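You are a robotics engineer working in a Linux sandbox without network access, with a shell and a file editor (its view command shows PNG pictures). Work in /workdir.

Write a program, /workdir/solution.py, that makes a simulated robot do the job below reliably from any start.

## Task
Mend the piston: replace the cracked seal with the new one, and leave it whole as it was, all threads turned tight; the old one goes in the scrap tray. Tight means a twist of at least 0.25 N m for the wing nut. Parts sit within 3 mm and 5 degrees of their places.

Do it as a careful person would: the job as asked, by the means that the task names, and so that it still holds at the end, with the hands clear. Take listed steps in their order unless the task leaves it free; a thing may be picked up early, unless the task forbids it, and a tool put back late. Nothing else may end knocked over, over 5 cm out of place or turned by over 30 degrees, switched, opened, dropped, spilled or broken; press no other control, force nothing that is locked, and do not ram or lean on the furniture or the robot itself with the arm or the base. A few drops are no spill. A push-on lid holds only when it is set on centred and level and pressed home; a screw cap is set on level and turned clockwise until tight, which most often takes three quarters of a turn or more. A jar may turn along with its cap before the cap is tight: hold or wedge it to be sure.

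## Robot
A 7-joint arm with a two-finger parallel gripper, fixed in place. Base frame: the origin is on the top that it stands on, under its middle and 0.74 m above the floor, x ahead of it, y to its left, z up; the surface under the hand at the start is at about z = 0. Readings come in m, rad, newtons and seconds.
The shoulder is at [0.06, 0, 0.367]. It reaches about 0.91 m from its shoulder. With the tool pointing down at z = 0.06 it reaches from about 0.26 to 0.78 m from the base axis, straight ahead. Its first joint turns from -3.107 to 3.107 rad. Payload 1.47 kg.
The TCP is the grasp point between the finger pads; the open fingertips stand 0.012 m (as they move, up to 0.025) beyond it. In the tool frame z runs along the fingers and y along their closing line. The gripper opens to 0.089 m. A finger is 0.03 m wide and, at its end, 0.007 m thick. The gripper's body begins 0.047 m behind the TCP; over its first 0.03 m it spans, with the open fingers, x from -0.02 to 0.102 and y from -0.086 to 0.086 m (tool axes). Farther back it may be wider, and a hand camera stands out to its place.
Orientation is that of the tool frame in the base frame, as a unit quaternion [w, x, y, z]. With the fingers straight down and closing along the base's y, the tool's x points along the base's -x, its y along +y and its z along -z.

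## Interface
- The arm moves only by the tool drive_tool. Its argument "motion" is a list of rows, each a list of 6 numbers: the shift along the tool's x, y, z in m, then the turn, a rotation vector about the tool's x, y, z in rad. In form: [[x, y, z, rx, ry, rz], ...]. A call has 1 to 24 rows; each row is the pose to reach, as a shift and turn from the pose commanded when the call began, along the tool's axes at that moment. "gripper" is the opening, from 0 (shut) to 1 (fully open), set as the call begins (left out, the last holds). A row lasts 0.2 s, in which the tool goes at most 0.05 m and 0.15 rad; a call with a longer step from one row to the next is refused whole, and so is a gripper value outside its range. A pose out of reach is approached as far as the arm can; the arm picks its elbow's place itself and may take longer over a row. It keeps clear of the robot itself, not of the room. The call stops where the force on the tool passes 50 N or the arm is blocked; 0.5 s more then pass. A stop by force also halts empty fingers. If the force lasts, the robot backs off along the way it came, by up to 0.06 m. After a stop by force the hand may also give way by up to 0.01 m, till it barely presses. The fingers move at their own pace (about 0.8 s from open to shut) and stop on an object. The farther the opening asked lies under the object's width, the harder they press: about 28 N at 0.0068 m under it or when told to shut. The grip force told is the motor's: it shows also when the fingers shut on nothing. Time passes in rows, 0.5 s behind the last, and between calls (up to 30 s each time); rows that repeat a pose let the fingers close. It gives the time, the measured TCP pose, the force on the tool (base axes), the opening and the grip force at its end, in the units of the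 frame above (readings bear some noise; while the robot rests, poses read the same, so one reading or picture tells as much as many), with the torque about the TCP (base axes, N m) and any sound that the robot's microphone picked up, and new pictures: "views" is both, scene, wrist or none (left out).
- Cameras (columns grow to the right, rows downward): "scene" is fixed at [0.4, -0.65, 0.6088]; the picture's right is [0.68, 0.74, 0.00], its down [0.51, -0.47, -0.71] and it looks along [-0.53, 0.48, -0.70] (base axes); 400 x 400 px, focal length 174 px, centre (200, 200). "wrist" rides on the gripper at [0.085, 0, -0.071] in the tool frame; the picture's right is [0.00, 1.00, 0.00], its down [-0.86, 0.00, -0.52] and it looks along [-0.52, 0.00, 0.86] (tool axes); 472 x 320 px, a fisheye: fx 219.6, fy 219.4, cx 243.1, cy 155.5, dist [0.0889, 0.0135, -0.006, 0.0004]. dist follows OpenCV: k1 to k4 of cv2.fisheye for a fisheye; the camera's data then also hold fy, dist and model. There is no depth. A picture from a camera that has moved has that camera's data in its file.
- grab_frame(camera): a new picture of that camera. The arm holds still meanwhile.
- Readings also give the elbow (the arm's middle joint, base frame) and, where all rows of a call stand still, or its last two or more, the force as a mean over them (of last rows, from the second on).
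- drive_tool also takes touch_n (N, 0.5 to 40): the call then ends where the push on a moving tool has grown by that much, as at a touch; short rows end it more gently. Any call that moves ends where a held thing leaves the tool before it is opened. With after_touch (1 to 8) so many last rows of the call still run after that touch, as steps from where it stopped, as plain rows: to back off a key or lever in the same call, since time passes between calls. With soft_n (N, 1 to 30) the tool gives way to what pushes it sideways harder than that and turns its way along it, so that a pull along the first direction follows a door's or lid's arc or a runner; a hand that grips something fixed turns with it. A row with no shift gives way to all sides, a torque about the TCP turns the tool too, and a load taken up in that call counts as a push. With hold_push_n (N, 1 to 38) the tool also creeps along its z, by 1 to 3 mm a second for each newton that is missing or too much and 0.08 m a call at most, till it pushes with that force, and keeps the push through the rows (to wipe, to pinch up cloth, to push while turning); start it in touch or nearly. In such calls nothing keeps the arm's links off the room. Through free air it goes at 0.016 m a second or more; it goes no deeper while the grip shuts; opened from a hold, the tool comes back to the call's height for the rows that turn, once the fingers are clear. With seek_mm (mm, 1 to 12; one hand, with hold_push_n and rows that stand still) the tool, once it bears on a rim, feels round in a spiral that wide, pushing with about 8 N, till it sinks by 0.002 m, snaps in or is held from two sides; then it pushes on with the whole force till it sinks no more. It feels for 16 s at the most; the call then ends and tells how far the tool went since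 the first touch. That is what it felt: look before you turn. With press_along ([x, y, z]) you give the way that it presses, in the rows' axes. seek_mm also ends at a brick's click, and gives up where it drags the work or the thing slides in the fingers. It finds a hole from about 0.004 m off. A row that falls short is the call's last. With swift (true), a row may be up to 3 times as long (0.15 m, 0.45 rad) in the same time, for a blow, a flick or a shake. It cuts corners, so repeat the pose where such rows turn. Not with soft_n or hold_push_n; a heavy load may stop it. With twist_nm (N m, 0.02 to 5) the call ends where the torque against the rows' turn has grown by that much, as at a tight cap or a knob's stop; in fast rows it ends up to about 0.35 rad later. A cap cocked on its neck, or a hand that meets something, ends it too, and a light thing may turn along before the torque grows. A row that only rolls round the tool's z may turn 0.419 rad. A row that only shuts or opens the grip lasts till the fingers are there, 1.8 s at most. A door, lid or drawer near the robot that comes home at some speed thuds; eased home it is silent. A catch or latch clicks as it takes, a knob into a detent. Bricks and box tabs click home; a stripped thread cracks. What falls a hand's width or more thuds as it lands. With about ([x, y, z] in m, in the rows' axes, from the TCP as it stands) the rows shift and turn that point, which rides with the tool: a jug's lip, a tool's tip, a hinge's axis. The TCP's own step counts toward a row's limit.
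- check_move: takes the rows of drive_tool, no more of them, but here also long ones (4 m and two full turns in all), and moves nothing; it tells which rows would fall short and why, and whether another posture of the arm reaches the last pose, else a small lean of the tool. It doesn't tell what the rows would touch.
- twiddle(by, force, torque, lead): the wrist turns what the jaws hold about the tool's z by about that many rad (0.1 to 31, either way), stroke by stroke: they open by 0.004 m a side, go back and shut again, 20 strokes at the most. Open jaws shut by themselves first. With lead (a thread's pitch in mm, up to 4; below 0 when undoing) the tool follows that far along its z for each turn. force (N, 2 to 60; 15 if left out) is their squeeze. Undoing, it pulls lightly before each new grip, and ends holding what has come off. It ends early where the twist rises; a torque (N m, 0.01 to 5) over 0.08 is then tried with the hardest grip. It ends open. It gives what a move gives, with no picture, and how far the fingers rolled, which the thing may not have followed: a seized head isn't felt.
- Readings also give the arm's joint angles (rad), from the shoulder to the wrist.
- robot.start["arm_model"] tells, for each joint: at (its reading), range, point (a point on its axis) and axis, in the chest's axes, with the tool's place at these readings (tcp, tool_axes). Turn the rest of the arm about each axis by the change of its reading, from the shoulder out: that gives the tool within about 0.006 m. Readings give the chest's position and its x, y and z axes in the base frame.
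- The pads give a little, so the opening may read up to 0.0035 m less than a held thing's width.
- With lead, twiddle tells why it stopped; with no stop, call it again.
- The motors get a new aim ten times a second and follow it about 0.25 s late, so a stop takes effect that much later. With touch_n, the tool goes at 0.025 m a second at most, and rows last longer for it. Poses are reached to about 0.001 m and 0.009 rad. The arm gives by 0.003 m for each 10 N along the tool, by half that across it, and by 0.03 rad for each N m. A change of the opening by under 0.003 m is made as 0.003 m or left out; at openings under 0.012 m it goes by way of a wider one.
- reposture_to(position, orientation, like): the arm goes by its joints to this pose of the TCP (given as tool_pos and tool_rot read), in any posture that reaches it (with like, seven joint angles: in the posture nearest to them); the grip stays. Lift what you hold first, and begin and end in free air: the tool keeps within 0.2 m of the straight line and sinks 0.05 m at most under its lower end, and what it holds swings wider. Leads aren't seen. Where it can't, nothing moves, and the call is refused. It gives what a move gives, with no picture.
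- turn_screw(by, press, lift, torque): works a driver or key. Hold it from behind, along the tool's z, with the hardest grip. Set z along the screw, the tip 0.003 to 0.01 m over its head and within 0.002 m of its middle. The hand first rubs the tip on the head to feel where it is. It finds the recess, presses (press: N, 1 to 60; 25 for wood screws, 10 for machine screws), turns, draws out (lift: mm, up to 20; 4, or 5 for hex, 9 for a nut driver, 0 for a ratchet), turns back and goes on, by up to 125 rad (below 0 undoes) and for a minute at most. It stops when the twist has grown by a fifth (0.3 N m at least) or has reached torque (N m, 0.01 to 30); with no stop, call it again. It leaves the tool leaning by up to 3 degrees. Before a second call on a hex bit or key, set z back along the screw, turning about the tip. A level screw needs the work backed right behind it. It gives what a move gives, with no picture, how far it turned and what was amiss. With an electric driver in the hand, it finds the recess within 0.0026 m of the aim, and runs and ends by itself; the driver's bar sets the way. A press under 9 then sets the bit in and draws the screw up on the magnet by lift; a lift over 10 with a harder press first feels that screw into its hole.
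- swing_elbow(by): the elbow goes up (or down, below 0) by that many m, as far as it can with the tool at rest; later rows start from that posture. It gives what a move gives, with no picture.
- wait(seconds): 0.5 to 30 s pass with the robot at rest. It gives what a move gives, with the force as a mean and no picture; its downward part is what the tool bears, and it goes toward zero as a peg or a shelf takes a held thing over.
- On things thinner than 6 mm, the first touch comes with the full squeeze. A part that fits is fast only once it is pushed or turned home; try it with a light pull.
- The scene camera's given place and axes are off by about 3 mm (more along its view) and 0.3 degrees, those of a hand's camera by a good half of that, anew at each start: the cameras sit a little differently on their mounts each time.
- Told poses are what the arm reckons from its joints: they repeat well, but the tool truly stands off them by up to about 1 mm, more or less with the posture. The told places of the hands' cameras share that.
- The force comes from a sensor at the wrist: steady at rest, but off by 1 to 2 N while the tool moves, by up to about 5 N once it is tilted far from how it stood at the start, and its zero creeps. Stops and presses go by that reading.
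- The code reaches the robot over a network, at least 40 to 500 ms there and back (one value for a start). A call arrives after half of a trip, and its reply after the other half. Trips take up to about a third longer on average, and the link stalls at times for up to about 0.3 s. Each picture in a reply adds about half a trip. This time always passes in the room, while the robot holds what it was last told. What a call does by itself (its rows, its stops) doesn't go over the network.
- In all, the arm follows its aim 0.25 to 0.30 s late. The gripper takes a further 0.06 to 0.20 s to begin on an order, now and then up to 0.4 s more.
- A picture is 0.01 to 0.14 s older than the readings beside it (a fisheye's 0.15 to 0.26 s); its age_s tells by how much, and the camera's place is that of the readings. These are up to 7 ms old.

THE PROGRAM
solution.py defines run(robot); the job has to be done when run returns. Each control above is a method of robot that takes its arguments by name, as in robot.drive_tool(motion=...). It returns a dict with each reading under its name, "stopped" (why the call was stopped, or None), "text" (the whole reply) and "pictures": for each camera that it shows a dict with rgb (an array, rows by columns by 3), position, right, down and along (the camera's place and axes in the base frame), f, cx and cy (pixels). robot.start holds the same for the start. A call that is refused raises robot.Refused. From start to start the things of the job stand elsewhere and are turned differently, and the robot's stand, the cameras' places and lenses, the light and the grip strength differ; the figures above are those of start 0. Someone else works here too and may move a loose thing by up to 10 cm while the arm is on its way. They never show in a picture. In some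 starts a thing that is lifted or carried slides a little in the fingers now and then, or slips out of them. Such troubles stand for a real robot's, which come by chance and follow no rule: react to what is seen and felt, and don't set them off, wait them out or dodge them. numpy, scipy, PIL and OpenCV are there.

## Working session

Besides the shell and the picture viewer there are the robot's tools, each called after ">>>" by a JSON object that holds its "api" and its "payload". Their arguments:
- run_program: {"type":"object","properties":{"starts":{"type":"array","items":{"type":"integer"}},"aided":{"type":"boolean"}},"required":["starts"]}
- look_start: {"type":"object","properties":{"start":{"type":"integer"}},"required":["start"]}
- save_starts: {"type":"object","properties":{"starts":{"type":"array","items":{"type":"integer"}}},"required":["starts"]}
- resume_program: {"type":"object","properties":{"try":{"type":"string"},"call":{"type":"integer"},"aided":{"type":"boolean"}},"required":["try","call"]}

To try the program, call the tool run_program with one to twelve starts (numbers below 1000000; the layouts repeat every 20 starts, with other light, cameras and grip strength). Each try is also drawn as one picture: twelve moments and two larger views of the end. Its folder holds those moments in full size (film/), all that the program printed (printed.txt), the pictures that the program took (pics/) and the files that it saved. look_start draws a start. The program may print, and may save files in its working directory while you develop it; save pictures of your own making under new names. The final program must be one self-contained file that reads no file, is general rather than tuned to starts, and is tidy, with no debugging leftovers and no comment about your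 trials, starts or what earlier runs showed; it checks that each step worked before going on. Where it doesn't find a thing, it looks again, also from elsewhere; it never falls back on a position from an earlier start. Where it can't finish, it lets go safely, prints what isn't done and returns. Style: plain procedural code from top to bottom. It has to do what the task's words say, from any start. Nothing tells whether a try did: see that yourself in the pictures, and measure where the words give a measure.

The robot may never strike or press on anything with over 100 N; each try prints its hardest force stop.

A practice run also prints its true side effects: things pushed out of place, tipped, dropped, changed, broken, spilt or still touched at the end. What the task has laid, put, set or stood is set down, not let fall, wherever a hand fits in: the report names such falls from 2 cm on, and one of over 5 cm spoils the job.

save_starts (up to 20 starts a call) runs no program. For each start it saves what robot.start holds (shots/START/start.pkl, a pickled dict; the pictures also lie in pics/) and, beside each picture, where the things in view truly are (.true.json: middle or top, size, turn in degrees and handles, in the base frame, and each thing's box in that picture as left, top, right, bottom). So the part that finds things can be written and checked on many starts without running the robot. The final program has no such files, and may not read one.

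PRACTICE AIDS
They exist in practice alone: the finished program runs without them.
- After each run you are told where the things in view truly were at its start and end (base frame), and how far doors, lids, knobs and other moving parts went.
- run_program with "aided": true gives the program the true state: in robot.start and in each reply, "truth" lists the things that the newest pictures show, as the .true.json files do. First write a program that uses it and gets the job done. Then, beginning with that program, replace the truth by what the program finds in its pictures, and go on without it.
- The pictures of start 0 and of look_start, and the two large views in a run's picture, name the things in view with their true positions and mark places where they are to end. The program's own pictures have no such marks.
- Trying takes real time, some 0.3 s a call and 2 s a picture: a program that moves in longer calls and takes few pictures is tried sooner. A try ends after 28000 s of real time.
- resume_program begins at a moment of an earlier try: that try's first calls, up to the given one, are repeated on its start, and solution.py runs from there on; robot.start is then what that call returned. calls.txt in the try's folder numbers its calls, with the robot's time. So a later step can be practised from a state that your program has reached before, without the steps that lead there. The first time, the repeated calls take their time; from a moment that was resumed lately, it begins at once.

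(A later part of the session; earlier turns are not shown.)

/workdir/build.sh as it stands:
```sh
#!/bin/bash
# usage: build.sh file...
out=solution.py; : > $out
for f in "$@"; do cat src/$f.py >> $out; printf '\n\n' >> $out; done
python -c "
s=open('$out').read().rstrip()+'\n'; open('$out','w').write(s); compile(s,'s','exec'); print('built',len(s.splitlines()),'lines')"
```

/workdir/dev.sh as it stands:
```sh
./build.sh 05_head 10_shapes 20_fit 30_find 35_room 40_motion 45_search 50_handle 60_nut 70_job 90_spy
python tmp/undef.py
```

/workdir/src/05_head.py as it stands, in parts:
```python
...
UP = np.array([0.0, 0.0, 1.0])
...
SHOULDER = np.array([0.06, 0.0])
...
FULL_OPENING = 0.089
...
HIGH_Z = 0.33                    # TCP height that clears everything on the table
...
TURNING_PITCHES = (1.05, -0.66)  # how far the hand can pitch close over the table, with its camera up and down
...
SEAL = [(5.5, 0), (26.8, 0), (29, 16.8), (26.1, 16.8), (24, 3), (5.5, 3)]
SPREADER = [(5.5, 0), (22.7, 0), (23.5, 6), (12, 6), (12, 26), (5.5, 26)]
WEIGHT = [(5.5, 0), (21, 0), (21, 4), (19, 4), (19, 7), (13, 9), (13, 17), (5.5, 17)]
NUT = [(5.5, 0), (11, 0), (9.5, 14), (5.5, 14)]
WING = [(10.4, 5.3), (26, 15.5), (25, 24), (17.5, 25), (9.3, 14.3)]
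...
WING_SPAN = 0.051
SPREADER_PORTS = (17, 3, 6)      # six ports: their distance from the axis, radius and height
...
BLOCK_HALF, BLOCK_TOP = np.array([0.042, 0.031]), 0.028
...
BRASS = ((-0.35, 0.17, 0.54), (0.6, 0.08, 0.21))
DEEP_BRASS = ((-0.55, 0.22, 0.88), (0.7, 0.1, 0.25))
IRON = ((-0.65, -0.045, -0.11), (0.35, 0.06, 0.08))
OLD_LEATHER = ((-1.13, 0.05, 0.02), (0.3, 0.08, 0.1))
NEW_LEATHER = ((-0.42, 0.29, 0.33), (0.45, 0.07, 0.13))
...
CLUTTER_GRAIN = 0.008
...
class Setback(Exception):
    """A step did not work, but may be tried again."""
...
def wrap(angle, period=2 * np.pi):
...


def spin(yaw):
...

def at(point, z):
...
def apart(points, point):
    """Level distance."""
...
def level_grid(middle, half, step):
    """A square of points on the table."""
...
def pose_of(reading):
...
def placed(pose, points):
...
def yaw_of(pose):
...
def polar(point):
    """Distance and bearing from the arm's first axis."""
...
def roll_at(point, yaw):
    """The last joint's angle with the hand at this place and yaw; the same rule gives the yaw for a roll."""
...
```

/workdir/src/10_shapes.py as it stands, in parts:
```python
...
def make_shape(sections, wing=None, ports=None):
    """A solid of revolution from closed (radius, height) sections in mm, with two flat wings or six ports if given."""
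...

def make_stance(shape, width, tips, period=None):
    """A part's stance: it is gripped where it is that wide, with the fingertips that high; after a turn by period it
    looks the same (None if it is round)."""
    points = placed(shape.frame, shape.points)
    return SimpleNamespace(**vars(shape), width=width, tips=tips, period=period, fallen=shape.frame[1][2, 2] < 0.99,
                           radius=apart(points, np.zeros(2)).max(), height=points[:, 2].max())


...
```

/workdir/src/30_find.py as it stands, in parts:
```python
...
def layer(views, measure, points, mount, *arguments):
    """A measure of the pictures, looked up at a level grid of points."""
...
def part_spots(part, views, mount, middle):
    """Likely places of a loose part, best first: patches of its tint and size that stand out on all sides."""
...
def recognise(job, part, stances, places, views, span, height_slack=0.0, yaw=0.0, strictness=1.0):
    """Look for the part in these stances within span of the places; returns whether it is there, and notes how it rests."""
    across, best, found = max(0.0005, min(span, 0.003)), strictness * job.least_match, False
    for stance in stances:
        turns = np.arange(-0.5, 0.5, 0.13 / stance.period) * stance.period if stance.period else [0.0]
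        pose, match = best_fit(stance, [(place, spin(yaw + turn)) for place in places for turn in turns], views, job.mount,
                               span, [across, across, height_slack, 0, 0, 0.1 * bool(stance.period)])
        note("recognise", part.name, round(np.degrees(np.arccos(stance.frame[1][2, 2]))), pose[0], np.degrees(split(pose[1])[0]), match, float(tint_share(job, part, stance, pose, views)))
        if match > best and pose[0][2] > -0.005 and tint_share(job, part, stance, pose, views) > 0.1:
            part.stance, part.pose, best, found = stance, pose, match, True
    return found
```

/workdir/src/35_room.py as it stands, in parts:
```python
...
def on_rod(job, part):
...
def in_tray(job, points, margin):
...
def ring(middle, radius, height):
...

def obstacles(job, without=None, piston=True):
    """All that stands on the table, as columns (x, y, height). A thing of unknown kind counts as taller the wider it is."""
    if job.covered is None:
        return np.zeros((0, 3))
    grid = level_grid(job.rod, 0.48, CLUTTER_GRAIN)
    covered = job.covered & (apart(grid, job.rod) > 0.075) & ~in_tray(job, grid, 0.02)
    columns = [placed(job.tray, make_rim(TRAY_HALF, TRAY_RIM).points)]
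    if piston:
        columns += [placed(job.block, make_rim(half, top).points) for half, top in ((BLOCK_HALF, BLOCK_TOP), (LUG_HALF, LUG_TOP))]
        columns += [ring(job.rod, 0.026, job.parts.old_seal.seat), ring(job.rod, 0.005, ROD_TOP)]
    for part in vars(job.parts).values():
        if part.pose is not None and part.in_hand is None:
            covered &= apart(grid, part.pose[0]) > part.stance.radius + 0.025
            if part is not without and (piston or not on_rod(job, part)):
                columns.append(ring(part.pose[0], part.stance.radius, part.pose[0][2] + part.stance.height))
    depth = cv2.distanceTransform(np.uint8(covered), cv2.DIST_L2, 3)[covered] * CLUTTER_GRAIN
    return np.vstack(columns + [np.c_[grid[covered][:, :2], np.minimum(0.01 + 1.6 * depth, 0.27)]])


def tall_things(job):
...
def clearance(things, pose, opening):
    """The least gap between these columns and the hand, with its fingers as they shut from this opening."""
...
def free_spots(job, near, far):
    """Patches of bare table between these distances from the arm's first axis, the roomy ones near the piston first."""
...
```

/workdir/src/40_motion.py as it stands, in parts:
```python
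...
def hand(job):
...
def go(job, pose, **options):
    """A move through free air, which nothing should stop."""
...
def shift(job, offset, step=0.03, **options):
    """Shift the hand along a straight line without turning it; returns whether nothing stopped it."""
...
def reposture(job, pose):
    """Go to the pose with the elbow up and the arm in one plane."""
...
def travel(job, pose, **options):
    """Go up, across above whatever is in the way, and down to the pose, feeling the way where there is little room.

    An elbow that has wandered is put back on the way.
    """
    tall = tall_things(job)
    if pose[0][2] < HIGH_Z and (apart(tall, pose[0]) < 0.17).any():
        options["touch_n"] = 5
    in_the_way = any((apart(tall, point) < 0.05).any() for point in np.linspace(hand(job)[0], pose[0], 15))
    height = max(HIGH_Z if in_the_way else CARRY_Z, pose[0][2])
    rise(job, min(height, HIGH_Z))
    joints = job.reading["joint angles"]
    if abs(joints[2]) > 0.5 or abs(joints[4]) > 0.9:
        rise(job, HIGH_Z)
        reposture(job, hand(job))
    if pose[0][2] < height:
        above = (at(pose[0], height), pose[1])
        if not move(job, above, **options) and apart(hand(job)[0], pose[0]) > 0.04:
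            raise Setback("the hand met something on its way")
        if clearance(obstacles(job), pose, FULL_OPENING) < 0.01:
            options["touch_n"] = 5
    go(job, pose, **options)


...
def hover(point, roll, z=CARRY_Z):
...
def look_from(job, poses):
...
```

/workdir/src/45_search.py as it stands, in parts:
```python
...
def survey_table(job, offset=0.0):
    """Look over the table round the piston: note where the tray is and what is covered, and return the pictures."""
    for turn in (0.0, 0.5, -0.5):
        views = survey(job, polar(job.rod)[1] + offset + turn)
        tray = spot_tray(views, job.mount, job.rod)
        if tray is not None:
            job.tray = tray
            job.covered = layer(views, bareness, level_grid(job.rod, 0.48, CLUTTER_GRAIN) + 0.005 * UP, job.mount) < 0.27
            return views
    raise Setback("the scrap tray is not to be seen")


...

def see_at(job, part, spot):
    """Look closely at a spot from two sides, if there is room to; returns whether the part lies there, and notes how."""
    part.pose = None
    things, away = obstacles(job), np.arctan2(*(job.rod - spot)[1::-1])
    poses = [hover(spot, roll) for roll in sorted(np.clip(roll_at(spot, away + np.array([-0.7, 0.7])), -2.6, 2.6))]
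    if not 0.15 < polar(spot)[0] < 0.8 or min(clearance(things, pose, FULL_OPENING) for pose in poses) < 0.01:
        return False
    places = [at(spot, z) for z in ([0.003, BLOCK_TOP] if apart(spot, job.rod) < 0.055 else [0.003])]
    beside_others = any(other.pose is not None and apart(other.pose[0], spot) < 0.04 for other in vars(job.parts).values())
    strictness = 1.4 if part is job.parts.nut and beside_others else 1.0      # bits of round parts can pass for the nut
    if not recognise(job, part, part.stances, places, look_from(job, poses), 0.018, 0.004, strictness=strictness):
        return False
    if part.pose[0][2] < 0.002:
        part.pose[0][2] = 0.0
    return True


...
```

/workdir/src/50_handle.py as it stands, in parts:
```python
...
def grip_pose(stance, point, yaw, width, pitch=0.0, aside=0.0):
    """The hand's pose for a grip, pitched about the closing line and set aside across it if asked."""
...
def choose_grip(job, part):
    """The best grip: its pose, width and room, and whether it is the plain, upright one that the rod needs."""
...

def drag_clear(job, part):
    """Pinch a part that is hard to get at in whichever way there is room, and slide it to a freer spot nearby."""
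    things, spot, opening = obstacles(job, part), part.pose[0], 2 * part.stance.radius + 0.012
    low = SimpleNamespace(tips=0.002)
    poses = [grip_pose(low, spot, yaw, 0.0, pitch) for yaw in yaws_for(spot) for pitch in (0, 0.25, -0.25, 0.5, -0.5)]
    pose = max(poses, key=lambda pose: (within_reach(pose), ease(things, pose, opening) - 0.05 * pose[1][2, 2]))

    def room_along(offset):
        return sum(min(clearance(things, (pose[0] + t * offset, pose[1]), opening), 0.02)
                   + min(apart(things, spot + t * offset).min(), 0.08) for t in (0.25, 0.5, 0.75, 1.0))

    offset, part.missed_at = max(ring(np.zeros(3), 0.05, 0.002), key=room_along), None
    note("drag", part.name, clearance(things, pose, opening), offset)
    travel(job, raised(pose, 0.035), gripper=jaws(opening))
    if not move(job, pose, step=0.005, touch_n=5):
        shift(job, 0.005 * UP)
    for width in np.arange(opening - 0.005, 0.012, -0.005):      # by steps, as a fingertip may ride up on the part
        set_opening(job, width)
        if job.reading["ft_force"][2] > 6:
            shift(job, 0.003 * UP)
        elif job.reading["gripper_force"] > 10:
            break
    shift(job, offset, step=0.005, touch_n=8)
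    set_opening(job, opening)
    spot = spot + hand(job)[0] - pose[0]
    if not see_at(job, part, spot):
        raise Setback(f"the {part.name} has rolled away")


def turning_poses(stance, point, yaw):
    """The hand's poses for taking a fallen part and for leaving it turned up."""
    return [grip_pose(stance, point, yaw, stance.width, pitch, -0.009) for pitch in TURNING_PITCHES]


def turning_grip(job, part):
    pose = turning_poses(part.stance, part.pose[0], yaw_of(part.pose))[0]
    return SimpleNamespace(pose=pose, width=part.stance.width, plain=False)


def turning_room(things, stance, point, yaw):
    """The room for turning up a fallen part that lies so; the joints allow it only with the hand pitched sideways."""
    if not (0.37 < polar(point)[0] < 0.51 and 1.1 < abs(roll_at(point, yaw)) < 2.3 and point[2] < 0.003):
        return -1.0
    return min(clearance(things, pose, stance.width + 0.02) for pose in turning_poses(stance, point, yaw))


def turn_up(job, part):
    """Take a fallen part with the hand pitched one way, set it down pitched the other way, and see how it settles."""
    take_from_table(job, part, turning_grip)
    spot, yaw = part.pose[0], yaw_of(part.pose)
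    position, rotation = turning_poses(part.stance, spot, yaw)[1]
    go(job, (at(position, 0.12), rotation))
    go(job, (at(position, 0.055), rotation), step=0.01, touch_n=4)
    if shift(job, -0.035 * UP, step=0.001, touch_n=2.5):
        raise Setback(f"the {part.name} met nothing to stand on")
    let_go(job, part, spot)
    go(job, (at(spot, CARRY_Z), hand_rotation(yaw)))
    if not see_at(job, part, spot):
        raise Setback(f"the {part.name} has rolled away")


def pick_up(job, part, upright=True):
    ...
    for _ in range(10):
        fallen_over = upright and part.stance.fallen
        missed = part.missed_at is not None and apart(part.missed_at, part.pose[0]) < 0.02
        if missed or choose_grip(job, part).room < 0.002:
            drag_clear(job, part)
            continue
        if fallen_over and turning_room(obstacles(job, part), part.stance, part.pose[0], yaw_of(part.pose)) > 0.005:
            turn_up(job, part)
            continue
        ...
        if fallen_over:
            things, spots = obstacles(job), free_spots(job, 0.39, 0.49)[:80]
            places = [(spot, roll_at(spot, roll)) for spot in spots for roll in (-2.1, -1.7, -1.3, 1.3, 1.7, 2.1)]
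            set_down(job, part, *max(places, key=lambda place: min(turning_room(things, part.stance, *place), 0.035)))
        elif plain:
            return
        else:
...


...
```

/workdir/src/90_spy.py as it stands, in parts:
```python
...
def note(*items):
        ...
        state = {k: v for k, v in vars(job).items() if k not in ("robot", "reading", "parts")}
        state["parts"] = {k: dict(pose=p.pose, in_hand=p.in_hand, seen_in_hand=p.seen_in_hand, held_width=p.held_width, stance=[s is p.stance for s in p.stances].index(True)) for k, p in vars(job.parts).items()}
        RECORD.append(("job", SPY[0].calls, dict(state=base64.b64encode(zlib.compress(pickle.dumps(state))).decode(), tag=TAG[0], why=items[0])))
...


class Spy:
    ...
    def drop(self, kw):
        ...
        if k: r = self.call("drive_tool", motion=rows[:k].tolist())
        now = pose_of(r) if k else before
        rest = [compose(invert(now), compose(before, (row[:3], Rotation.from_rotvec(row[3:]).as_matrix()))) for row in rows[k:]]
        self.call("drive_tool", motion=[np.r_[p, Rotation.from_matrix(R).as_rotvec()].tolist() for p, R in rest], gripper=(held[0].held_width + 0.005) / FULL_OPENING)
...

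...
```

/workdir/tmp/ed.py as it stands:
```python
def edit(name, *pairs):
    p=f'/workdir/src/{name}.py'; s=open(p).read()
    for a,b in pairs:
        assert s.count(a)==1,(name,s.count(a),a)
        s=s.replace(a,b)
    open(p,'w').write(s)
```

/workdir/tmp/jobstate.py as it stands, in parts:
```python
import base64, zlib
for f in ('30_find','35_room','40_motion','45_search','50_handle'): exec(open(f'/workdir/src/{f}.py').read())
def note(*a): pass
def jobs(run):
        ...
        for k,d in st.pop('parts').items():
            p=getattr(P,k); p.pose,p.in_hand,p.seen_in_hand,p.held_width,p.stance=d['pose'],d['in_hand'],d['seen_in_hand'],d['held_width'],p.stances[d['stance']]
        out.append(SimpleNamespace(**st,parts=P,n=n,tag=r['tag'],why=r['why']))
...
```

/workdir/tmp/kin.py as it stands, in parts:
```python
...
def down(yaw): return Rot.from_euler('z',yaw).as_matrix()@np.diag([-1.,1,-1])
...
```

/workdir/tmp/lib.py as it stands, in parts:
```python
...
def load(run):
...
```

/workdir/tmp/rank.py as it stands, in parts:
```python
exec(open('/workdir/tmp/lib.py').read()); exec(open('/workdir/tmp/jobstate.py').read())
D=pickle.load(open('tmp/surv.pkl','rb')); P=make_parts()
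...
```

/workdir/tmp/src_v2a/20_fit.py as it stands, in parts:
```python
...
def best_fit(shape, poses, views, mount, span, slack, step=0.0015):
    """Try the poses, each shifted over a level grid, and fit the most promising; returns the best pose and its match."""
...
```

View /workdir/tmp/a.png

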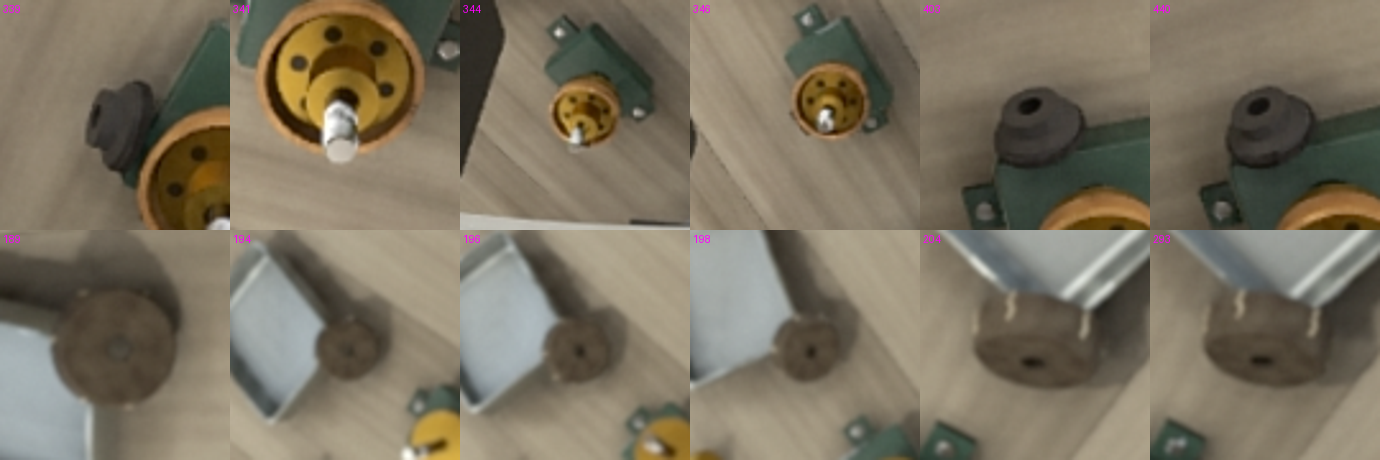

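```bash
cd /workdir && python - <<'EOF'
exec(open('tmp/ed.py').read())
s=open('src/10_shapes.py').read()
s=s[:s.index('def make_stance(')]+'''def make_stance(shape, width, tips, period=None, tilt=0, steady=True):
    """A way for a part to lie. It is gripped where it is that wide, with the fingertips that high; after a turn by
    period it looks the same (None if it is round); unless it is steady it has to lean on something."""
    points = placed(shape.frame, shape.points)
    return SimpleNamespace(**vars(shape), width=width, tips=tips, period=period, tilt=tilt, steady=steady,
                           radius=apart(points, np.zeros(2)).max(), height=points[:, 2].max())


def fallen(shape, tilt, waist, width, steady):
    """The stance of a part tipped towards x by tilt degrees; it is gripped across y, at waist along its axis."""
    rotation = Rotation.from_euler("zy", [90, tilt], degrees=True).as_matrix()
    grip, lowest = waist * rotation[:, 2], (shape.points @ rotation[2]).min()
    tipped = SimpleNamespace(**{**vars(shape), "frame": (-at(grip, lowest), rotation)})
    period = 2 * np.pi if tilt < 180 else None if shape.wings is None else np.pi
    return make_stance(tipped, width, max(grip[2] - lowest - 0.0057, 0.0015), period, tilt, steady)


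def make_part(name, tint, seat, upright, shape, tilts, waist, width):
    """seat: its height on the rod; tilts: those at which it can rest on the table when it has fallen."""
    return SimpleNamespace(name=name, tint=tint, seat=seat, stance=upright,
                           stances=[upright] + [fallen(shape, tilt, waist, width, True) for tilt in tilts],
                           leanings=[fallen(shape, tilt, waist, width, False) for tilt in range(15, 180, 15)],
                           pose=None, in_hand=None, seen_in_hand=None, held_width=None, missed_at=None)


def make_parts():
    nut, weight, seal = make_shape([NUT], wing=WING), make_shape([WEIGHT]), make_shape([SEAL])
    spreader, ported = make_shape([SPREADER]), make_shape([SPREADER], ports=SPREADER_PORTS)
    either_seal = (0.066, make_stance(seal, 0.0576, 0.004), seal, (97.5, 180), 0.009, 0.057)
    return SimpleNamespace(
        nut=make_part("wing nut", BRASS, 0.112, make_stance(nut, 0.0212, 0.003, np.pi),
                      nut, (96, 123, 180), 0.0155, WING_SPAN),
        weight=make_part("valve weight", IRON, 0.095, make_stance(weight, 0.026, 0.0098),
                         weight, (121.6, 180), 0.002, 0.042),
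        spreader=make_part("spreader", DEEP_BRASS, 0.069, make_stance(ported, 0.024, 0.0155, np.pi / 3),
                           spreader, (120, 180), 0.005, 0.047),
        old_seal=make_part("cracked seal", OLD_LEATHER, *either_seal),
        new_seal=make_part("seal", NEW_LEATHER, *either_seal))
'''
open('src/10_shapes.py','w').write(s)
edit('30_find',
('''        turns = np.arange(-0.5, 0.5, 0.13 / stance.period) * stance.period if stance.period else [0.0]
        pose, match = best_fit(stance, [(place, spin(yaw + turn)) for place in places for turn in turns], views, job.mount,
                               span, [across, across, height_slack, 0, 0, 0.1 * bool(stance.period)])
''', '''        step, tilt_slack = (0.13, 0.0) if stance.steady else (0.26, 0.1)
        turns = np.arange(-stance.period / 2, stance.period / 2, step) if stance.period else [0.0]
        pose, match = best_fit(stance, [(place, spin(yaw + turn)) for place in places for turn in turns], views, job.mount,
                               span, [across, across, height_slack, tilt_slack, tilt_slack, 0.1 * bool(stance.period)])
'''),
('''round(np.degrees(np.arccos(stance.frame[1][2, 2])))''','''round(stance.tilt)'''))
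edit('35_room',
('''def obstacles(job, without=None, piston=True):''', '''def clutter_grid(job):
    return level_grid(job.rod, 0.48, CLUTTER_GRAIN)


def uncover(job):
    """Strike the parts off the map of unknown things."""
    for part in vars(job.parts).values():
        if part.pose is not None and part.in_hand is None:
            job.covered &= apart(clutter_grid(job), part.pose[0]) > part.stance.radius + 0.025


def obstacles(job, without=None, piston=True):'''),
('''    grid = level_grid(job.rod, 0.48, CLUTTER_GRAIN)
    covered = job.covered & (apart(grid, job.rod) > 0.075) & ~in_tray(job, grid, 0.02)
''', ''),
('''        if part.pose is not None and part.in_hand is None:
            covered &= apart(grid, part.pose[0]) > part.stance.radius + 0.025
            if part is not without and (piston or not on_rod(job, part)):
                columns.append(ring(part.pose[0], part.stance.radius, part.pose[0][2] + part.stance.height))
    depth = cv2.distanceTransform(np.uint8(covered), cv2.DIST_L2, 3)[covered] * CLUTTER_GRAIN
    return np.vstack(columns + [np.c_[grid[covered][:, :2], np.minimum(0.01 + 1.6 * depth, 0.27)]])
''', '''        if part.pose is not None and part.in_hand is None and part is not without and (piston or not on_rod(job, part)):
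            columns.append(ring(part.pose[0], part.stance.radius, part.pose[0][2] + part.stance.height))
    depth = cv2.distanceTransform(np.uint8(job.covered), cv2.DIST_L2, 3)[job.covered] * CLUTTER_GRAIN
    return np.vstack(columns + [np.c_[clutter_grid(job)[job.covered][:, :2], np.minimum(0.01 + 1.6 * depth, 0.27)]])
'''))
edit('45_search',
('''            job.tray = tray
            job.covered = layer(views, bareness, level_grid(job.rod, 0.48, CLUTTER_GRAIN) + 0.005 * UP, job.mount) < 0.27
''', '''            job.tray, grid = tray, clutter_grid(job)
            job.covered = layer(views, bareness, grid + 0.005 * UP, job.mount) < 0.27
            job.covered &= (apart(grid, job.rod) > 0.075) & ~in_tray(job, grid, 0.02)
            uncover(job)
'''))
s=open('src/45_search.py').read()
s=s[:s.index('def see_at(')]+'''def see_at(job, part, spot, leaning=True):
    """Look closely at a spot from two sides, if there is room to; returns whether the part lies there, and notes how."""
    part.pose = None
    things, away = obstacles(job), np.arctan2(*(job.rod - spot)[1::-1])
    poses = [hover(spot, roll) for roll in sorted(np.clip(roll_at(spot, away + np.array([-0.7, 0.7])), -2.6, 2.6))]
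    if min(clearance(things, pose, FULL_OPENING) for pose in poses) < 0.01:
        return False
    places = [at(spot, z) for z in ([0.003, BLOCK_TOP] if apart(spot, job.rod) < 0.055 else [0.003])]
    beside_others = any(other.pose is not None and apart(other.pose[0], spot) < 0.04 for other in vars(job.parts).values())
    # Shadows and the tray's corners can pass for the valve weight, and bits of round parts for the nut.
    strictness = 1.45 if part is job.parts.weight or part is job.parts.nut and beside_others else 1.0
    views = look_from(job, poses)
    found = recognise(job, part, part.stances, places, views, 0.018, 0.004, strictness=strictness)
    if leaning and not found and (beside_others or apart(spot, job.rod) < 0.1 or in_tray(job, spot, 0.035)):
        found = recognise(job, part, part.leanings, places[:1], views, 0.015, 0.006, strictness=1.1 * strictness)
    if found:
        part.pose[0][2] *= part.pose[0][2] > 0.002
        uncover(job)
    return found


def open_to_arm(job, spot):
    """Whether the arm can get over the spot without reaching across something tall."""
    distance, bearing = polar(spot)
    line = np.linspace(SHOULDER + (spot[:2] - SHOULDER) * min(1.0, 0.35 / distance), spot[:2], 12)
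    tall = tall_things(job)
    return (0.2 < distance < 0.8 and abs(wrap(bearing - polar(job.rod)[1])) < 1.3
            and all((apart(tall, point) > 0.04).all() for point in line))


def find_on_table(job, part):
    """Search the table for a part, from farther round if need be; places where other parts lie are tried last."""
    part.pose = None
    others = [other for other in vars(job.parts).values() if other.pose is not None]
    taken, tried = [other.pose[0] for other in others], []
    for offset in (0.0, 0.5, -0.5):
        spots = part_spots(part, survey_table(job, offset), job.mount, job.rod)
        spots.sort(key=lambda spot: (apart(taken, spot) < 0.02).any())
        for spot in spots + [other.pose[0] for other in others if not on_rod(job, other)]:
            if open_to_arm(job, spot) and all(apart(spot, other) > 0.008 for other in tried):
                tried.append(spot)
                with suppress(Setback):
                    if see_at(job, part, spot):
                        return
    raise Setback(f"the {part.name} is not to be seen")
'''
s=s.replace("def see_at(job, part, spot, leaning=True):","def see_at(job, part, spot):").replace("if leaning and not found","if not found")
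open('src/45_search.py','w').write(s)
edit('40_motion', ('''        reposture(job, hand(job))''', '''        reposture(job, hover(hand(job)[0], np.clip(joints[6], -2.0, 2.0), HIGH_Z))'''))
edit('50_handle',
('''def drag_clear(job, part):
    """Pinch a part that is hard to get at in whichever way there is room, and slide it to a freer spot nearby."""''',
'''def work_free(job, part):
    """Pinch a part that is hard to get at in whichever way there is room, and move it to a freer spot nearby."""'''),
('''max(ring(np.zeros(3), 0.05, 0.002), key=room_along), None''', '''max(ring(np.zeros(3), 0.05, 0.012), key=room_along), None'''),
('''    shift(job, offset, step=0.005, touch_n=8)
''', '''    shift(job, 0.012 * UP, step=0.004, touch_n=8)
    shift(job, offset, step=0.005, touch_n=8)
    shift(job, (pose[0][2] - hand(job)[0][2]) * UP, step=0.0015, touch_n=2.5)
'''),
('''def turning_poses(stance, point, yaw):
    """The hand's poses for taking a fallen part and for leaving it turned up."""
    return [grip_pose(stance, point, yaw, stance.width, pitch, -0.009) for pitch in TURNING_PITCHES]
''', '''def turning_poses(part, point, yaw):
    """The hand's poses for taking a fallen part and for leaving it turned up, or on its side if it was upside down."""
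    share = np.radians(180 - part.stances[-2].tilt) / np.ptp(TURNING_PITCHES) if part.stance.tilt == 180 else 1.0
    return [grip_pose(part.stance, point, yaw, part.stance.width, share * pitch, -0.009) for pitch in TURNING_PITCHES]
'''),
('''turning_poses(part.stance, part.pose[0], yaw_of(part.pose))[0]''', '''turning_poses(part, part.pose[0], yaw_of(part.pose))[0]'''),
('''def turning_room(things, stance, point, yaw):''', '''def turning_room(things, part, point, yaw):'''),
('''stance.width + 0.02) for pose in turning_poses(stance, point, yaw))''', '''part.stance.width + 0.02) for pose in turning_poses(part, point, yaw))'''),
('''turning_poses(part.stance, spot, yaw)[1]''', '''turning_poses(part, spot, yaw)[1]'''),
('''    go(job, (at(position, 0.055), rotation), step=0.01, touch_n=4)
    if shift(job, -0.035 * UP, step=0.001, touch_n=2.5):''', '''    go(job, (at(position, 0.06), rotation), step=0.01, touch_n=4)
    if shift(job, -0.04 * UP, step=0.001, touch_n=2.5):'''),
('''        fallen_over = upright and part.stance.fallen
''', '''        fallen_over = upright and part.stance.tilt > 0
'''),
('''        if missed or choose_grip(job, part).room < 0.002:
            drag_clear(job, part)''', '''        if missed or not part.stance.steady or choose_grip(job, part).room < 0.002:
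            work_free(job, part)'''),
('''turning_room(obstacles(job, part), part.stance, part.pose[0]''', '''turning_room(obstacles(job, part), part, part.pose[0]'''),
('''free_spots(job, 0.39, 0.49)[:80]''', '''free_spots(job, 0.39, 0.49)[:150]'''),
('''turning_room(things, part.stance, *place)''', '''turning_room(things, part, *place)'''),
)
edit('90_spy', ("stance=[s is p.stance for s in p.stances].index(True)", "stance=[s is p.stance for s in p.stances + p.leanings].index(True)"))
s=open('tmp/jobstate.py').read().replace("p.stances[d['stance']]","(p.stances+p.leanings)[d['stance']]"); open('tmp/jobstate.py','w').write(s)
EOF
./dev.sh; grep -n "\.fallen" src/*.py; cat > tmp/t.py <<'EOF'
exec(open('/workdir/tmp/lib.py').read()); exec(open('/workdir/tmp/jobstate.py').read())
import time
def test(run,n,name,spot):
    V,mount,rod=load(run); job=jobs(run)[0]; views=[v for v in V if v.n<=n][-2:]; part=getattr(job.parts,name); out=[]
    global note
    note=lambda *a: out.append(a)
    t=time.time(); recognise(job,part,part.leanings,[at(spot,0.003)],views,0.015,0.006)
    out.sort(key=lambda a:-a[5]); print(run,n,name,'%.0fs'%(time.time()-t),[(a[2],(a[3]*1000).round().tolist(),round(a[5]/job.least_match,2),round(a[6],2)) for a in out[:2]],flush=True)
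test('025_start45/',403,'weight',(0.189,-0.207))
test('025_start45/',440,'weight',(0.196,-0.197))
test('025_start47/',206,'old_seal',(0.227,-0.605))
test('025_start45/',356,'weight',(0.344,-0.414))
test('025_start45/',360,'weight',(0.299,-0.349))
test('025_start45/',364,'weight',(0.274,-0.412))
test('025_start44/',161,'weight',(0.484,-0.19))
test('025_start44/',220,'weight',(0.535,-0.28))
test('025_start44/',258,'weight',(0.44,-0.21))
test('025_start44/',297,'weight',(0.436,-0.274))
EOF
python tmp/t.py
```

```text
built 1463 lines
unused local job in turning_grip
unused top set()
025_start45/ 403 weight 5s [(60, [190.0, -209.0, 2.0], 1.49, 0.49), (75, [192.0, -205.0, 0.0], 1.47, 0.46)]
025_start45/ 440 weight 5s [(75, [192.0, -205.0, -1.0], 1.49, 0.47), (60, [189.0, -209.0, 1.0], 1.48, 0.5)]
025_start47/ 206 old_seal 6s [(135, [228.0, -596.0, -2.0], 1.61, 0.59), (150, [233.0, -597.0, 3.0], 1.51, 0.58)]
025_start45/ 356 weight 6s [(105, [349.0, -429.0, -8.0], 1.24, 0.46), (75, [355.0, -430.0, -4.0], 1.18, 0.5)]
025_start45/ 360 weight 7s [(90, [309.0, -359.0, 4.0], 1.02, 0.2), (75, [314.0, -342.0, -1.0], 0.81, 0.24)]
025_start45/ 364 weight 7s [(150, [287.0, -396.0, -1.0], 0.73, 0.32), (90, [262.0, -418.0, -2.0], 0.7, 0.2)]
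025_start44/ 161 weight 7s [(75, [498.0, -187.0, -0.0], 1.32, 0.41), (135, [485.0, -192.0, 0.0], 1.26, 0.34)]
025_start44/ 220 weight 7s [(105, [533.0, -276.0, -1.0], 1.21, 0.4), (135, [533.0, -284.0, 0.0], 1.16, 0.32)]
025_start44/ 258 weight 6s [(60, [426.0, -207.0, 5.0], 1.29, 0.23), (105, [455.0, -208.0, 1.0], 1.09, 0.31)]
025_start44/ 297 weight 6s [(105, [422.0, -261.0, -4.0], 1.3, 0.25), (120, [436.0, -275.0, 3.0], 1.11, 0.35)]
```

```bash
cd /workdir && python - <<'EOF'
exec(open('tmp/ed.py').read())
edit('45_search', ("strictness = 1.45 if", "strictness = 1.4 if"), ("strictness=1.1 * strictness", "strictness=1.4"),
('''        part.pose[0][2] *= part.pose[0][2] > 0.002
''', '''        if part.pose[0][2] < 0.002:
            part.pose[0][2] = 0.0
'''))
edit('90_spy', ('''        now = pose_of(r) if k else before
''', '''        if k and r["stopped"]: return r
        now = pose_of(r) if k else before
'''))
EOF
./dev.sh
```

```text
built 1465 lines
unused local job in turning_grip
unused top set()
```

>>> {"api": "run_program", "payload": {"starts": [44,45,46,47,48,50,54,55], "aided": true}}

```text
start 44: the program ran to its end; ended at 1023 s after 515 calls; force stops 0; side effects: pp worn was dropped, not set down; picture: runs/026_start44/film.png
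truly, at the start (base frame, m): piston body middle [0.35, -0.2, 0.059], turned -180.0 degrees; seal middle [0.221, -0.255, 0.009], turned 176.0 degrees; spreader middle [0.35, -0.2, 0.082], turned -180.0 degrees; valve weight middle [0.35, -0.2, 0.104], turned -180.0 degrees; wing nut middle [0.35, -0.2, 0.125], turned -180.0 degrees; cracked seal middle [0.35, -0.2, 0.074], turned -180.0 degrees; scrap tray top [0.512, -0.25, 0.004], turned 153.0 degrees; leaflet middle [0.36, -0.494, 0.133], turned 173.0 degrees; tallow tin middle [-0.07, -0.555, 0.023], turned -180.0 degrees
truly, at the end (base frame, m): seal middle [0.35, -0.2, 0.074], turned -83.0 degrees; spreader middle [0.351, -0.201, 0.082], turned 179.0 degrees; valve weight middle [0.349, -0.2, 0.104], turned -134.0 degrees; wing nut middle [0.35, -0.2, 0.125], turned 7.0 degrees; cracked seal middle [0.499, -0.247, 0.013], turned 98.0 degrees; scrap tray top [0.512, -0.25, 0.004], turned 153.0 degrees; scrap tray middle [0.512, -0.25, 0.016], turned 153.0 degrees; leaflet middle [0.36, -0.494, 0.133], turned 173.0 degrees
Setback: the part slipped out of the fingers.
Setback: the part slipped out of the fingers.
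Setback: the part slipped out of the fingers.
The piston is mended.

start 45: the program ran to its end; ended at 1048 s after 500 calls; force stops 0; side effects: pp worn was dropped, not set down; picture: runs/026_start45/film.png
truly, at the start (base frame, m): seal middle [0.078, -0.275, 0.009], turned -29.0 degrees; spreader middle [0.177, -0.248, 0.082], turned 135.0 degrees; valve weight middle [0.177, -0.248, 0.104], turned 135.0 degrees; wing nut middle [0.177, -0.248, 0.125], turned 135.0 degrees; cracked seal middle [0.177, -0.248, 0.074], turned 135.0 degrees; scrap tray top [0.289, -0.399, 0.004], turned 131.0 degrees; scrap tray middle [0.289, -0.399, 0.016], turned 131.0 degrees; leaflet middle [0.038, -0.536, 0.133], turned 150.0 degrees
truly, at the end (base frame, m): seal middle [0.177, -0.247, 0.074], turned 91.0 degrees; spreader middle [0.177, -0.248, 0.082], turned -166.0 degrees; valve weight middle [0.177, -0.248, 0.104], turned 135.0 degrees; wing nut middle [0.177, -0.248, 0.125], turned -20.0 degrees; cracked seal middle [0.265, -0.378, 0.013], turned 69.0 degrees; scrap tray top [0.289, -0.399, 0.004], turned 131.0 degrees; scrap tray middle [0.289, -0.399, 0.016], turned 131.0 degrees; leaflet middle [0.038, -0.536, 0.133], turned 150.0 degrees
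Setback: the part slipped out of the fingers.
Setback: the part slipped out of the fingers.
Setback: the part slipped out of the fingers.
The piston is mended.

start 46: the program ran to its end; ended at 2796 s after 991 calls; force stops 0; side effects: pp valve on the floor; picture: runs/026_start46/film.png
truly, at the start (base frame, m): piston body middle [0.177, -0.389, 0.059], turned 135.0 degrees; seal middle [0.285, -0.313, 0.009], turned 106.0 degrees; spreader middle [0.177, -0.389, 0.082], turned 135.0 degrees; valve weight middle [0.177, -0.389, 0.104], turned 135.0 degrees; wing nut middle [0.177, -0.389, 0.125], turned 135.0 degrees; cracked seal middle [0.177, -0.389, 0.074], turned 135.0 degrees; scrap tray top [0.407, -0.412, 0.004], turned 165.0 degrees; leaflet middle [0.055, -0.566, 0.133], turned 139.0 degrees
truly, at the end (base frame, m): seal middle [0.285, -0.313, 0.009], turned 106.0 degrees; spreader middle [0.177, -0.389, 0.083], turned 135.0 degrees; cracked seal middle [0.177, -0.389, 0.075], turned 135.0 degrees; scrap tray top [0.448, -0.424, 0.004], turned 165.0 degrees; scrap tray middle [0.448, -0.424, 0.016], turned 165.0 degrees
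Setback: the part slipped out of the fingers.
Setback: the valve weight is not to be seen.
Setback: the valve weight is not to be seen.
Setback: the valve weight is not to be seen.
Setback: the valve weight is not to be seen.
Setback: the valve weight is not to be seen.
Setback: the valve weight is not to be seen.
Setback: the valve weight is not to be seen.
Setback: the valve weight is not to be seen.
Setback: the valve weight has rolled away.
Stopped, as the valve weight could not be handled. Not done: take off the valve weight; take off the spreader; put the cracked seal in the scrap tray; fit the new seal; fit the spreader; fit the valve weight; tighten the wing nut; see that the cracked seal is still in the tray.

start 47: the program ran to its end; ended at 1644 s after 816 calls; force stops 0; side effects: pp nut was dropped, not set down; pp spreader was dropped, not set down; picture: runs/026_start47/film.png
truly, at the start (base frame, m): seal middle [0.068, -0.439, 0.009], turned 66.0 degrees; spreader middle [0.141, -0.495, 0.082], turned 135.0 degrees; valve weight middle [0.141, -0.495, 0.104], turned 135.0 degrees; wing nut middle [0.141, -0.495, 0.125], turned 135.0 degrees; cracked seal middle [0.141, -0.495, 0.074], turned 135.0 degrees; scrap tray top [0.316, -0.634, 0.004], turned 121.0 degrees; leaflet middle [-0.028, -0.685, 0.133], turned 131.0 degrees; scrap tray middle [0.316, -0.634, 0.016], turned 121.0 degrees
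truly, at the end (base frame, m): piston body middle [0.141, -0.495, 0.059], turned 135.0 degrees; seal middle [0.141, -0.495, 0.075], turned -158.0 degrees; spreader middle [0.141, -0.495, 0.083], turned 76.0 degrees; valve weight middle [0.141, -0.495, 0.104], turned -24.0 degrees; wing nut middle [0.181, -0.47, 0.016], turned -10.0 degrees; cracked seal middle [0.311, -0.63, 0.013], turned 62.0 degrees; scrap tray top [0.316, -0.634, 0.004], turned 121.0 degrees; frog middle [0.255, -0.212, 0.038], turned 147.0 degrees; scrap tray middle [0.316, -0.634, 0.016], turned 121.0 degrees; leaflet middle [-0.038, -0.69, 0.133], turned 133.0 degrees
Setback: the wing nut does not rest on the rod's end.
Setback: the part slipped out of the fingers.
Setback: the part slipped out of the fingers.
Setback: the part slipped out of the fingers.
Setback: the part slipped out of the fingers.
Setback: the fingers met something on the way to the wing nut.
Setback: the part slipped out of the fingers.
Setback: the fingers did not close on the wing nut.
Setback: the part slipped out of the fingers.
Setback: the part slipped out of the fingers.
Setback: the fingers did not close on the wing nut.
Setback: the part slipped out of the fingers.
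Setback: the fingers did not close on the wing nut.
Setback: the wing nut has rolled away.
Setback: the wing nut has rolled away.
Stopped, as the wing nut could not be handled. Not done: tighten the wing nut; see that the cracked seal is still in the tray.

start 48: the program ran to its end; ended at 973 s after 455 calls; force stops 0; side effects: none; picture: runs/026_start48/film.png
truly, at the start (base frame, m): seal middle [0.006, -0.303, 0.009], turned 1.0 degrees; spreader middle [0.106, -0.389, 0.082], turned 135.0 degrees; valve weight middle [0.106, -0.389, 0.104], turned 135.0 degrees; wing nut middle [0.106, -0.389, 0.125], turned 135.0 degrees; cracked seal middle [0.106, -0.389, 0.074], turned 135.0 degrees; scrap tray top [0.297, -0.428, 0.004], turned 110.0 degrees; scrap tray middle [0.297, -0.428, 0.016], turned 110.0 degrees; frog middle [0.219, -0.106, 0.038], turned 147.0 degrees
truly, at the end (base frame, m): seal middle [0.106, -0.388, 0.074], turned 84.0 degrees; spreader middle [0.106, -0.389, 0.082], turned -166.0 degrees; valve weight middle [0.106, -0.389, 0.104], turned 134.0 degrees; wing nut middle [0.106, -0.389, 0.125], turned 140.0 degrees; cracked seal middle [0.296, -0.43, 0.013], turned -116.0 degrees; scrap tray top [0.297, -0.428, 0.004], turned 110.0 degrees; leaflet middle [-0.045, -0.637, 0.133], turned 144.0 degrees; scrap tray middle [0.297, -0.428, 0.016], turned 110.0 degrees
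Setback: the part slipped out of the fingers.
Setback: the part slipped out of the fingers.
The piston is mended.

start 50: the program ran to its end; ended at 1541 s after 733 calls; force stops 1, the hardest at 50 N; side effects: none; picture: runs/026_start50/film.png
truly, at the start (base frame, m): piston body middle [0.071, -0.424, 0.059], turned 135.0 degrees; seal middle [0.029, -0.305, 0.009], turned 84.0 degrees; spreader middle [0.071, -0.424, 0.082], turned 135.0 degrees; valve weight middle [0.071, -0.424, 0.104], turned 135.0 degrees; wing nut middle [0.071, -0.424, 0.125], turned 135.0 degrees; cracked seal middle [0.071, -0.424, 0.074], turned 135.0 degrees; scrap tray top [0.244, -0.624, 0.004], turned 107.0 degrees; frog middle [0.184, -0.141, 0.038], turned 147.0 degrees
truly, at the end (base frame, m): seal middle [0.07, -0.424, 0.074], turned 98.0 degrees; spreader middle [0.071, -0.424, 0.082], turned 136.0 degrees; valve weight middle [0.07, -0.424, 0.104], turned 54.0 degrees; wing nut middle [0.071, -0.424, 0.125], turned -65.0 degrees; cracked seal middle [0.241, -0.622, 0.013], turned -24.0 degrees; scrap tray top [0.244, -0.624, 0.004], turned 107.0 degrees; leaflet middle [-0.18, -0.575, 0.133], turned 151.0 degrees
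Setback: the part slipped out of the fingers.
Setback: the part slipped out of the fingers.
Setback: the part slipped out of the fingers.
Setback: the part slipped out of the fingers.
Setback: the part slipped out of the fingers.
Setback: the part slipped out of the fingers.
Setback: the fingers did not close on the wing nut.
Setback: the part slipped out of the fingers.
Setback: the wing nut slipped out of the fingers.
The piston is mended.

start 54: the program ran to its end; ended at 1946 s after 835 calls; force stops 0; side effects: pp worn was dropped, not set down; picture: runs/026_start54/film.png
truly, at the start (base frame, m): piston body middle [0.212, -0.354, 0.059], turned 135.0 degrees; seal middle [0.131, -0.26, 0.009], turned -163.0 degrees; spreader middle [0.212, -0.354, 0.082], turned 135.0 degrees; valve weight middle [0.212, -0.354, 0.104], turned 135.0 degrees; wing nut middle [0.212, -0.354, 0.125], turned 135.0 degrees; cracked seal middle [0.212, -0.354, 0.074], turned 135.0 degrees; scrap tray top [0.387, -0.402, 0.004], turned 102.0 degrees; leaflet middle [0.067, -0.458, 0.133], turned 143.0 degrees
truly, at the end (base frame, m): seal middle [0.212, -0.353, 0.074], turned -168.0 degrees; spreader middle [0.212, -0.353, 0.082], turned -163.0 degrees; valve weight middle [0.212, -0.353, 0.104], turned 133.0 degrees; wing nut middle [0.212, -0.354, 0.125], turned 158.0 degrees; cracked seal middle [0.418, -0.424, 0.013], turned 50.0 degrees; scrap tray top [0.418, -0.396, 0.004], turned 102.0 degrees; leaflet middle [0.063, -0.47, 0.133], turned 144.0 degrees; scrap tray middle [0.418, -0.396, 0.016], turned 102.0 degrees
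Setback: the part slipped out of the fingers.
Setback: the part slipped out of the fingers.
Setback: the part slipped out of the fingers.
Setback: the hand did not get where it was sent.
Setback: the hand did not get where it was sent.
Setback: the seal has rolled away.
Setback: the seal could not be lowered to its place.
Setback: the fingers met something on the way to the seal.
Setback: the seal has rolled away.
Setback: the part slipped out of the fingers.
Setback: the cracked seal is not where it was.
The piston is mended.

start 55: the program ran to its end; ended at 1966 s after 893 calls; force stops 0; side effects: pp nut was dropped, not set down; pp valve was dropped, not set down; pp spreader was dropped, not set down; picture: runs/026_start55/film.png
truly, at the start (base frame, m): piston body middle [0.141, -0.283, 0.059], turned 135.0 degrees; seal middle [0.282, -0.253, 0.009], turned 38.0 degrees; spreader middle [0.141, -0.283, 0.082], turned 135.0 degrees; valve weight middle [0.141, -0.283, 0.104], turned 135.0 degrees; wing nut middle [0.141, -0.283, 0.125], turned 135.0 degrees; cracked seal middle [0.141, -0.283, 0.074], turned 135.0 degrees; scrap tray top [0.304, -0.416, 0.004], turned 138.0 degrees; leaflet middle [-0.006, -0.454, 0.133], turned 118.0 degrees
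truly, at the end (base frame, m): piston body middle [0.141, -0.283, 0.059], turned 136.0 degrees; seal middle [0.141, -0.283, 0.075], turned 51.0 degrees; spreader middle [0.141, -0.284, 0.083], turned 133.0 degrees; valve weight middle [0.141, -0.283, 0.104], turned 168.0 degrees; wing nut middle [0.149, -0.22, 0.01], turned -12.0 degrees; cracked seal middle [0.301, -0.413, 0.013], turned 78.0 degrees; scrap tray top [0.303, -0.413, 0.004], turned 138.0 degrees; leaflet middle [-0.006, -0.454, 0.133], turned 118.0 degrees; frog middle [0.255, 0.0, 0.038], turned 147.0 degrees; scrap tray middle [0.303, -0.413, 0.016], turned 138.0 degrees
Setback: the part slipped out of the fingers.
Setback: the part slipped out of the fingers.
Setback: the part slipped out of the fingers.
Setback: the valve weight is not to be seen.
Setback: the part slipped out of the fingers.
Setback: the part slipped out of the fingers.
Setback: the hand did not get where it was sent.
Setback: the hand did not get where it was sent.
Setback: the hand did not get where it was sent.
Setback: the hand did not get where it was sent.
Setback: the hand did not get where it was sent.
Setback: the hand did not get where it was sent.
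Setback: the hand did not get where it was sent.
Setback: the hand did not get where it was sent.
Setback: the hand did not get where it was sent.
Stopped, as the wing nut could not be handled. Not done: tighten the wing nut; see that the cracked seal is still in the tray.
```

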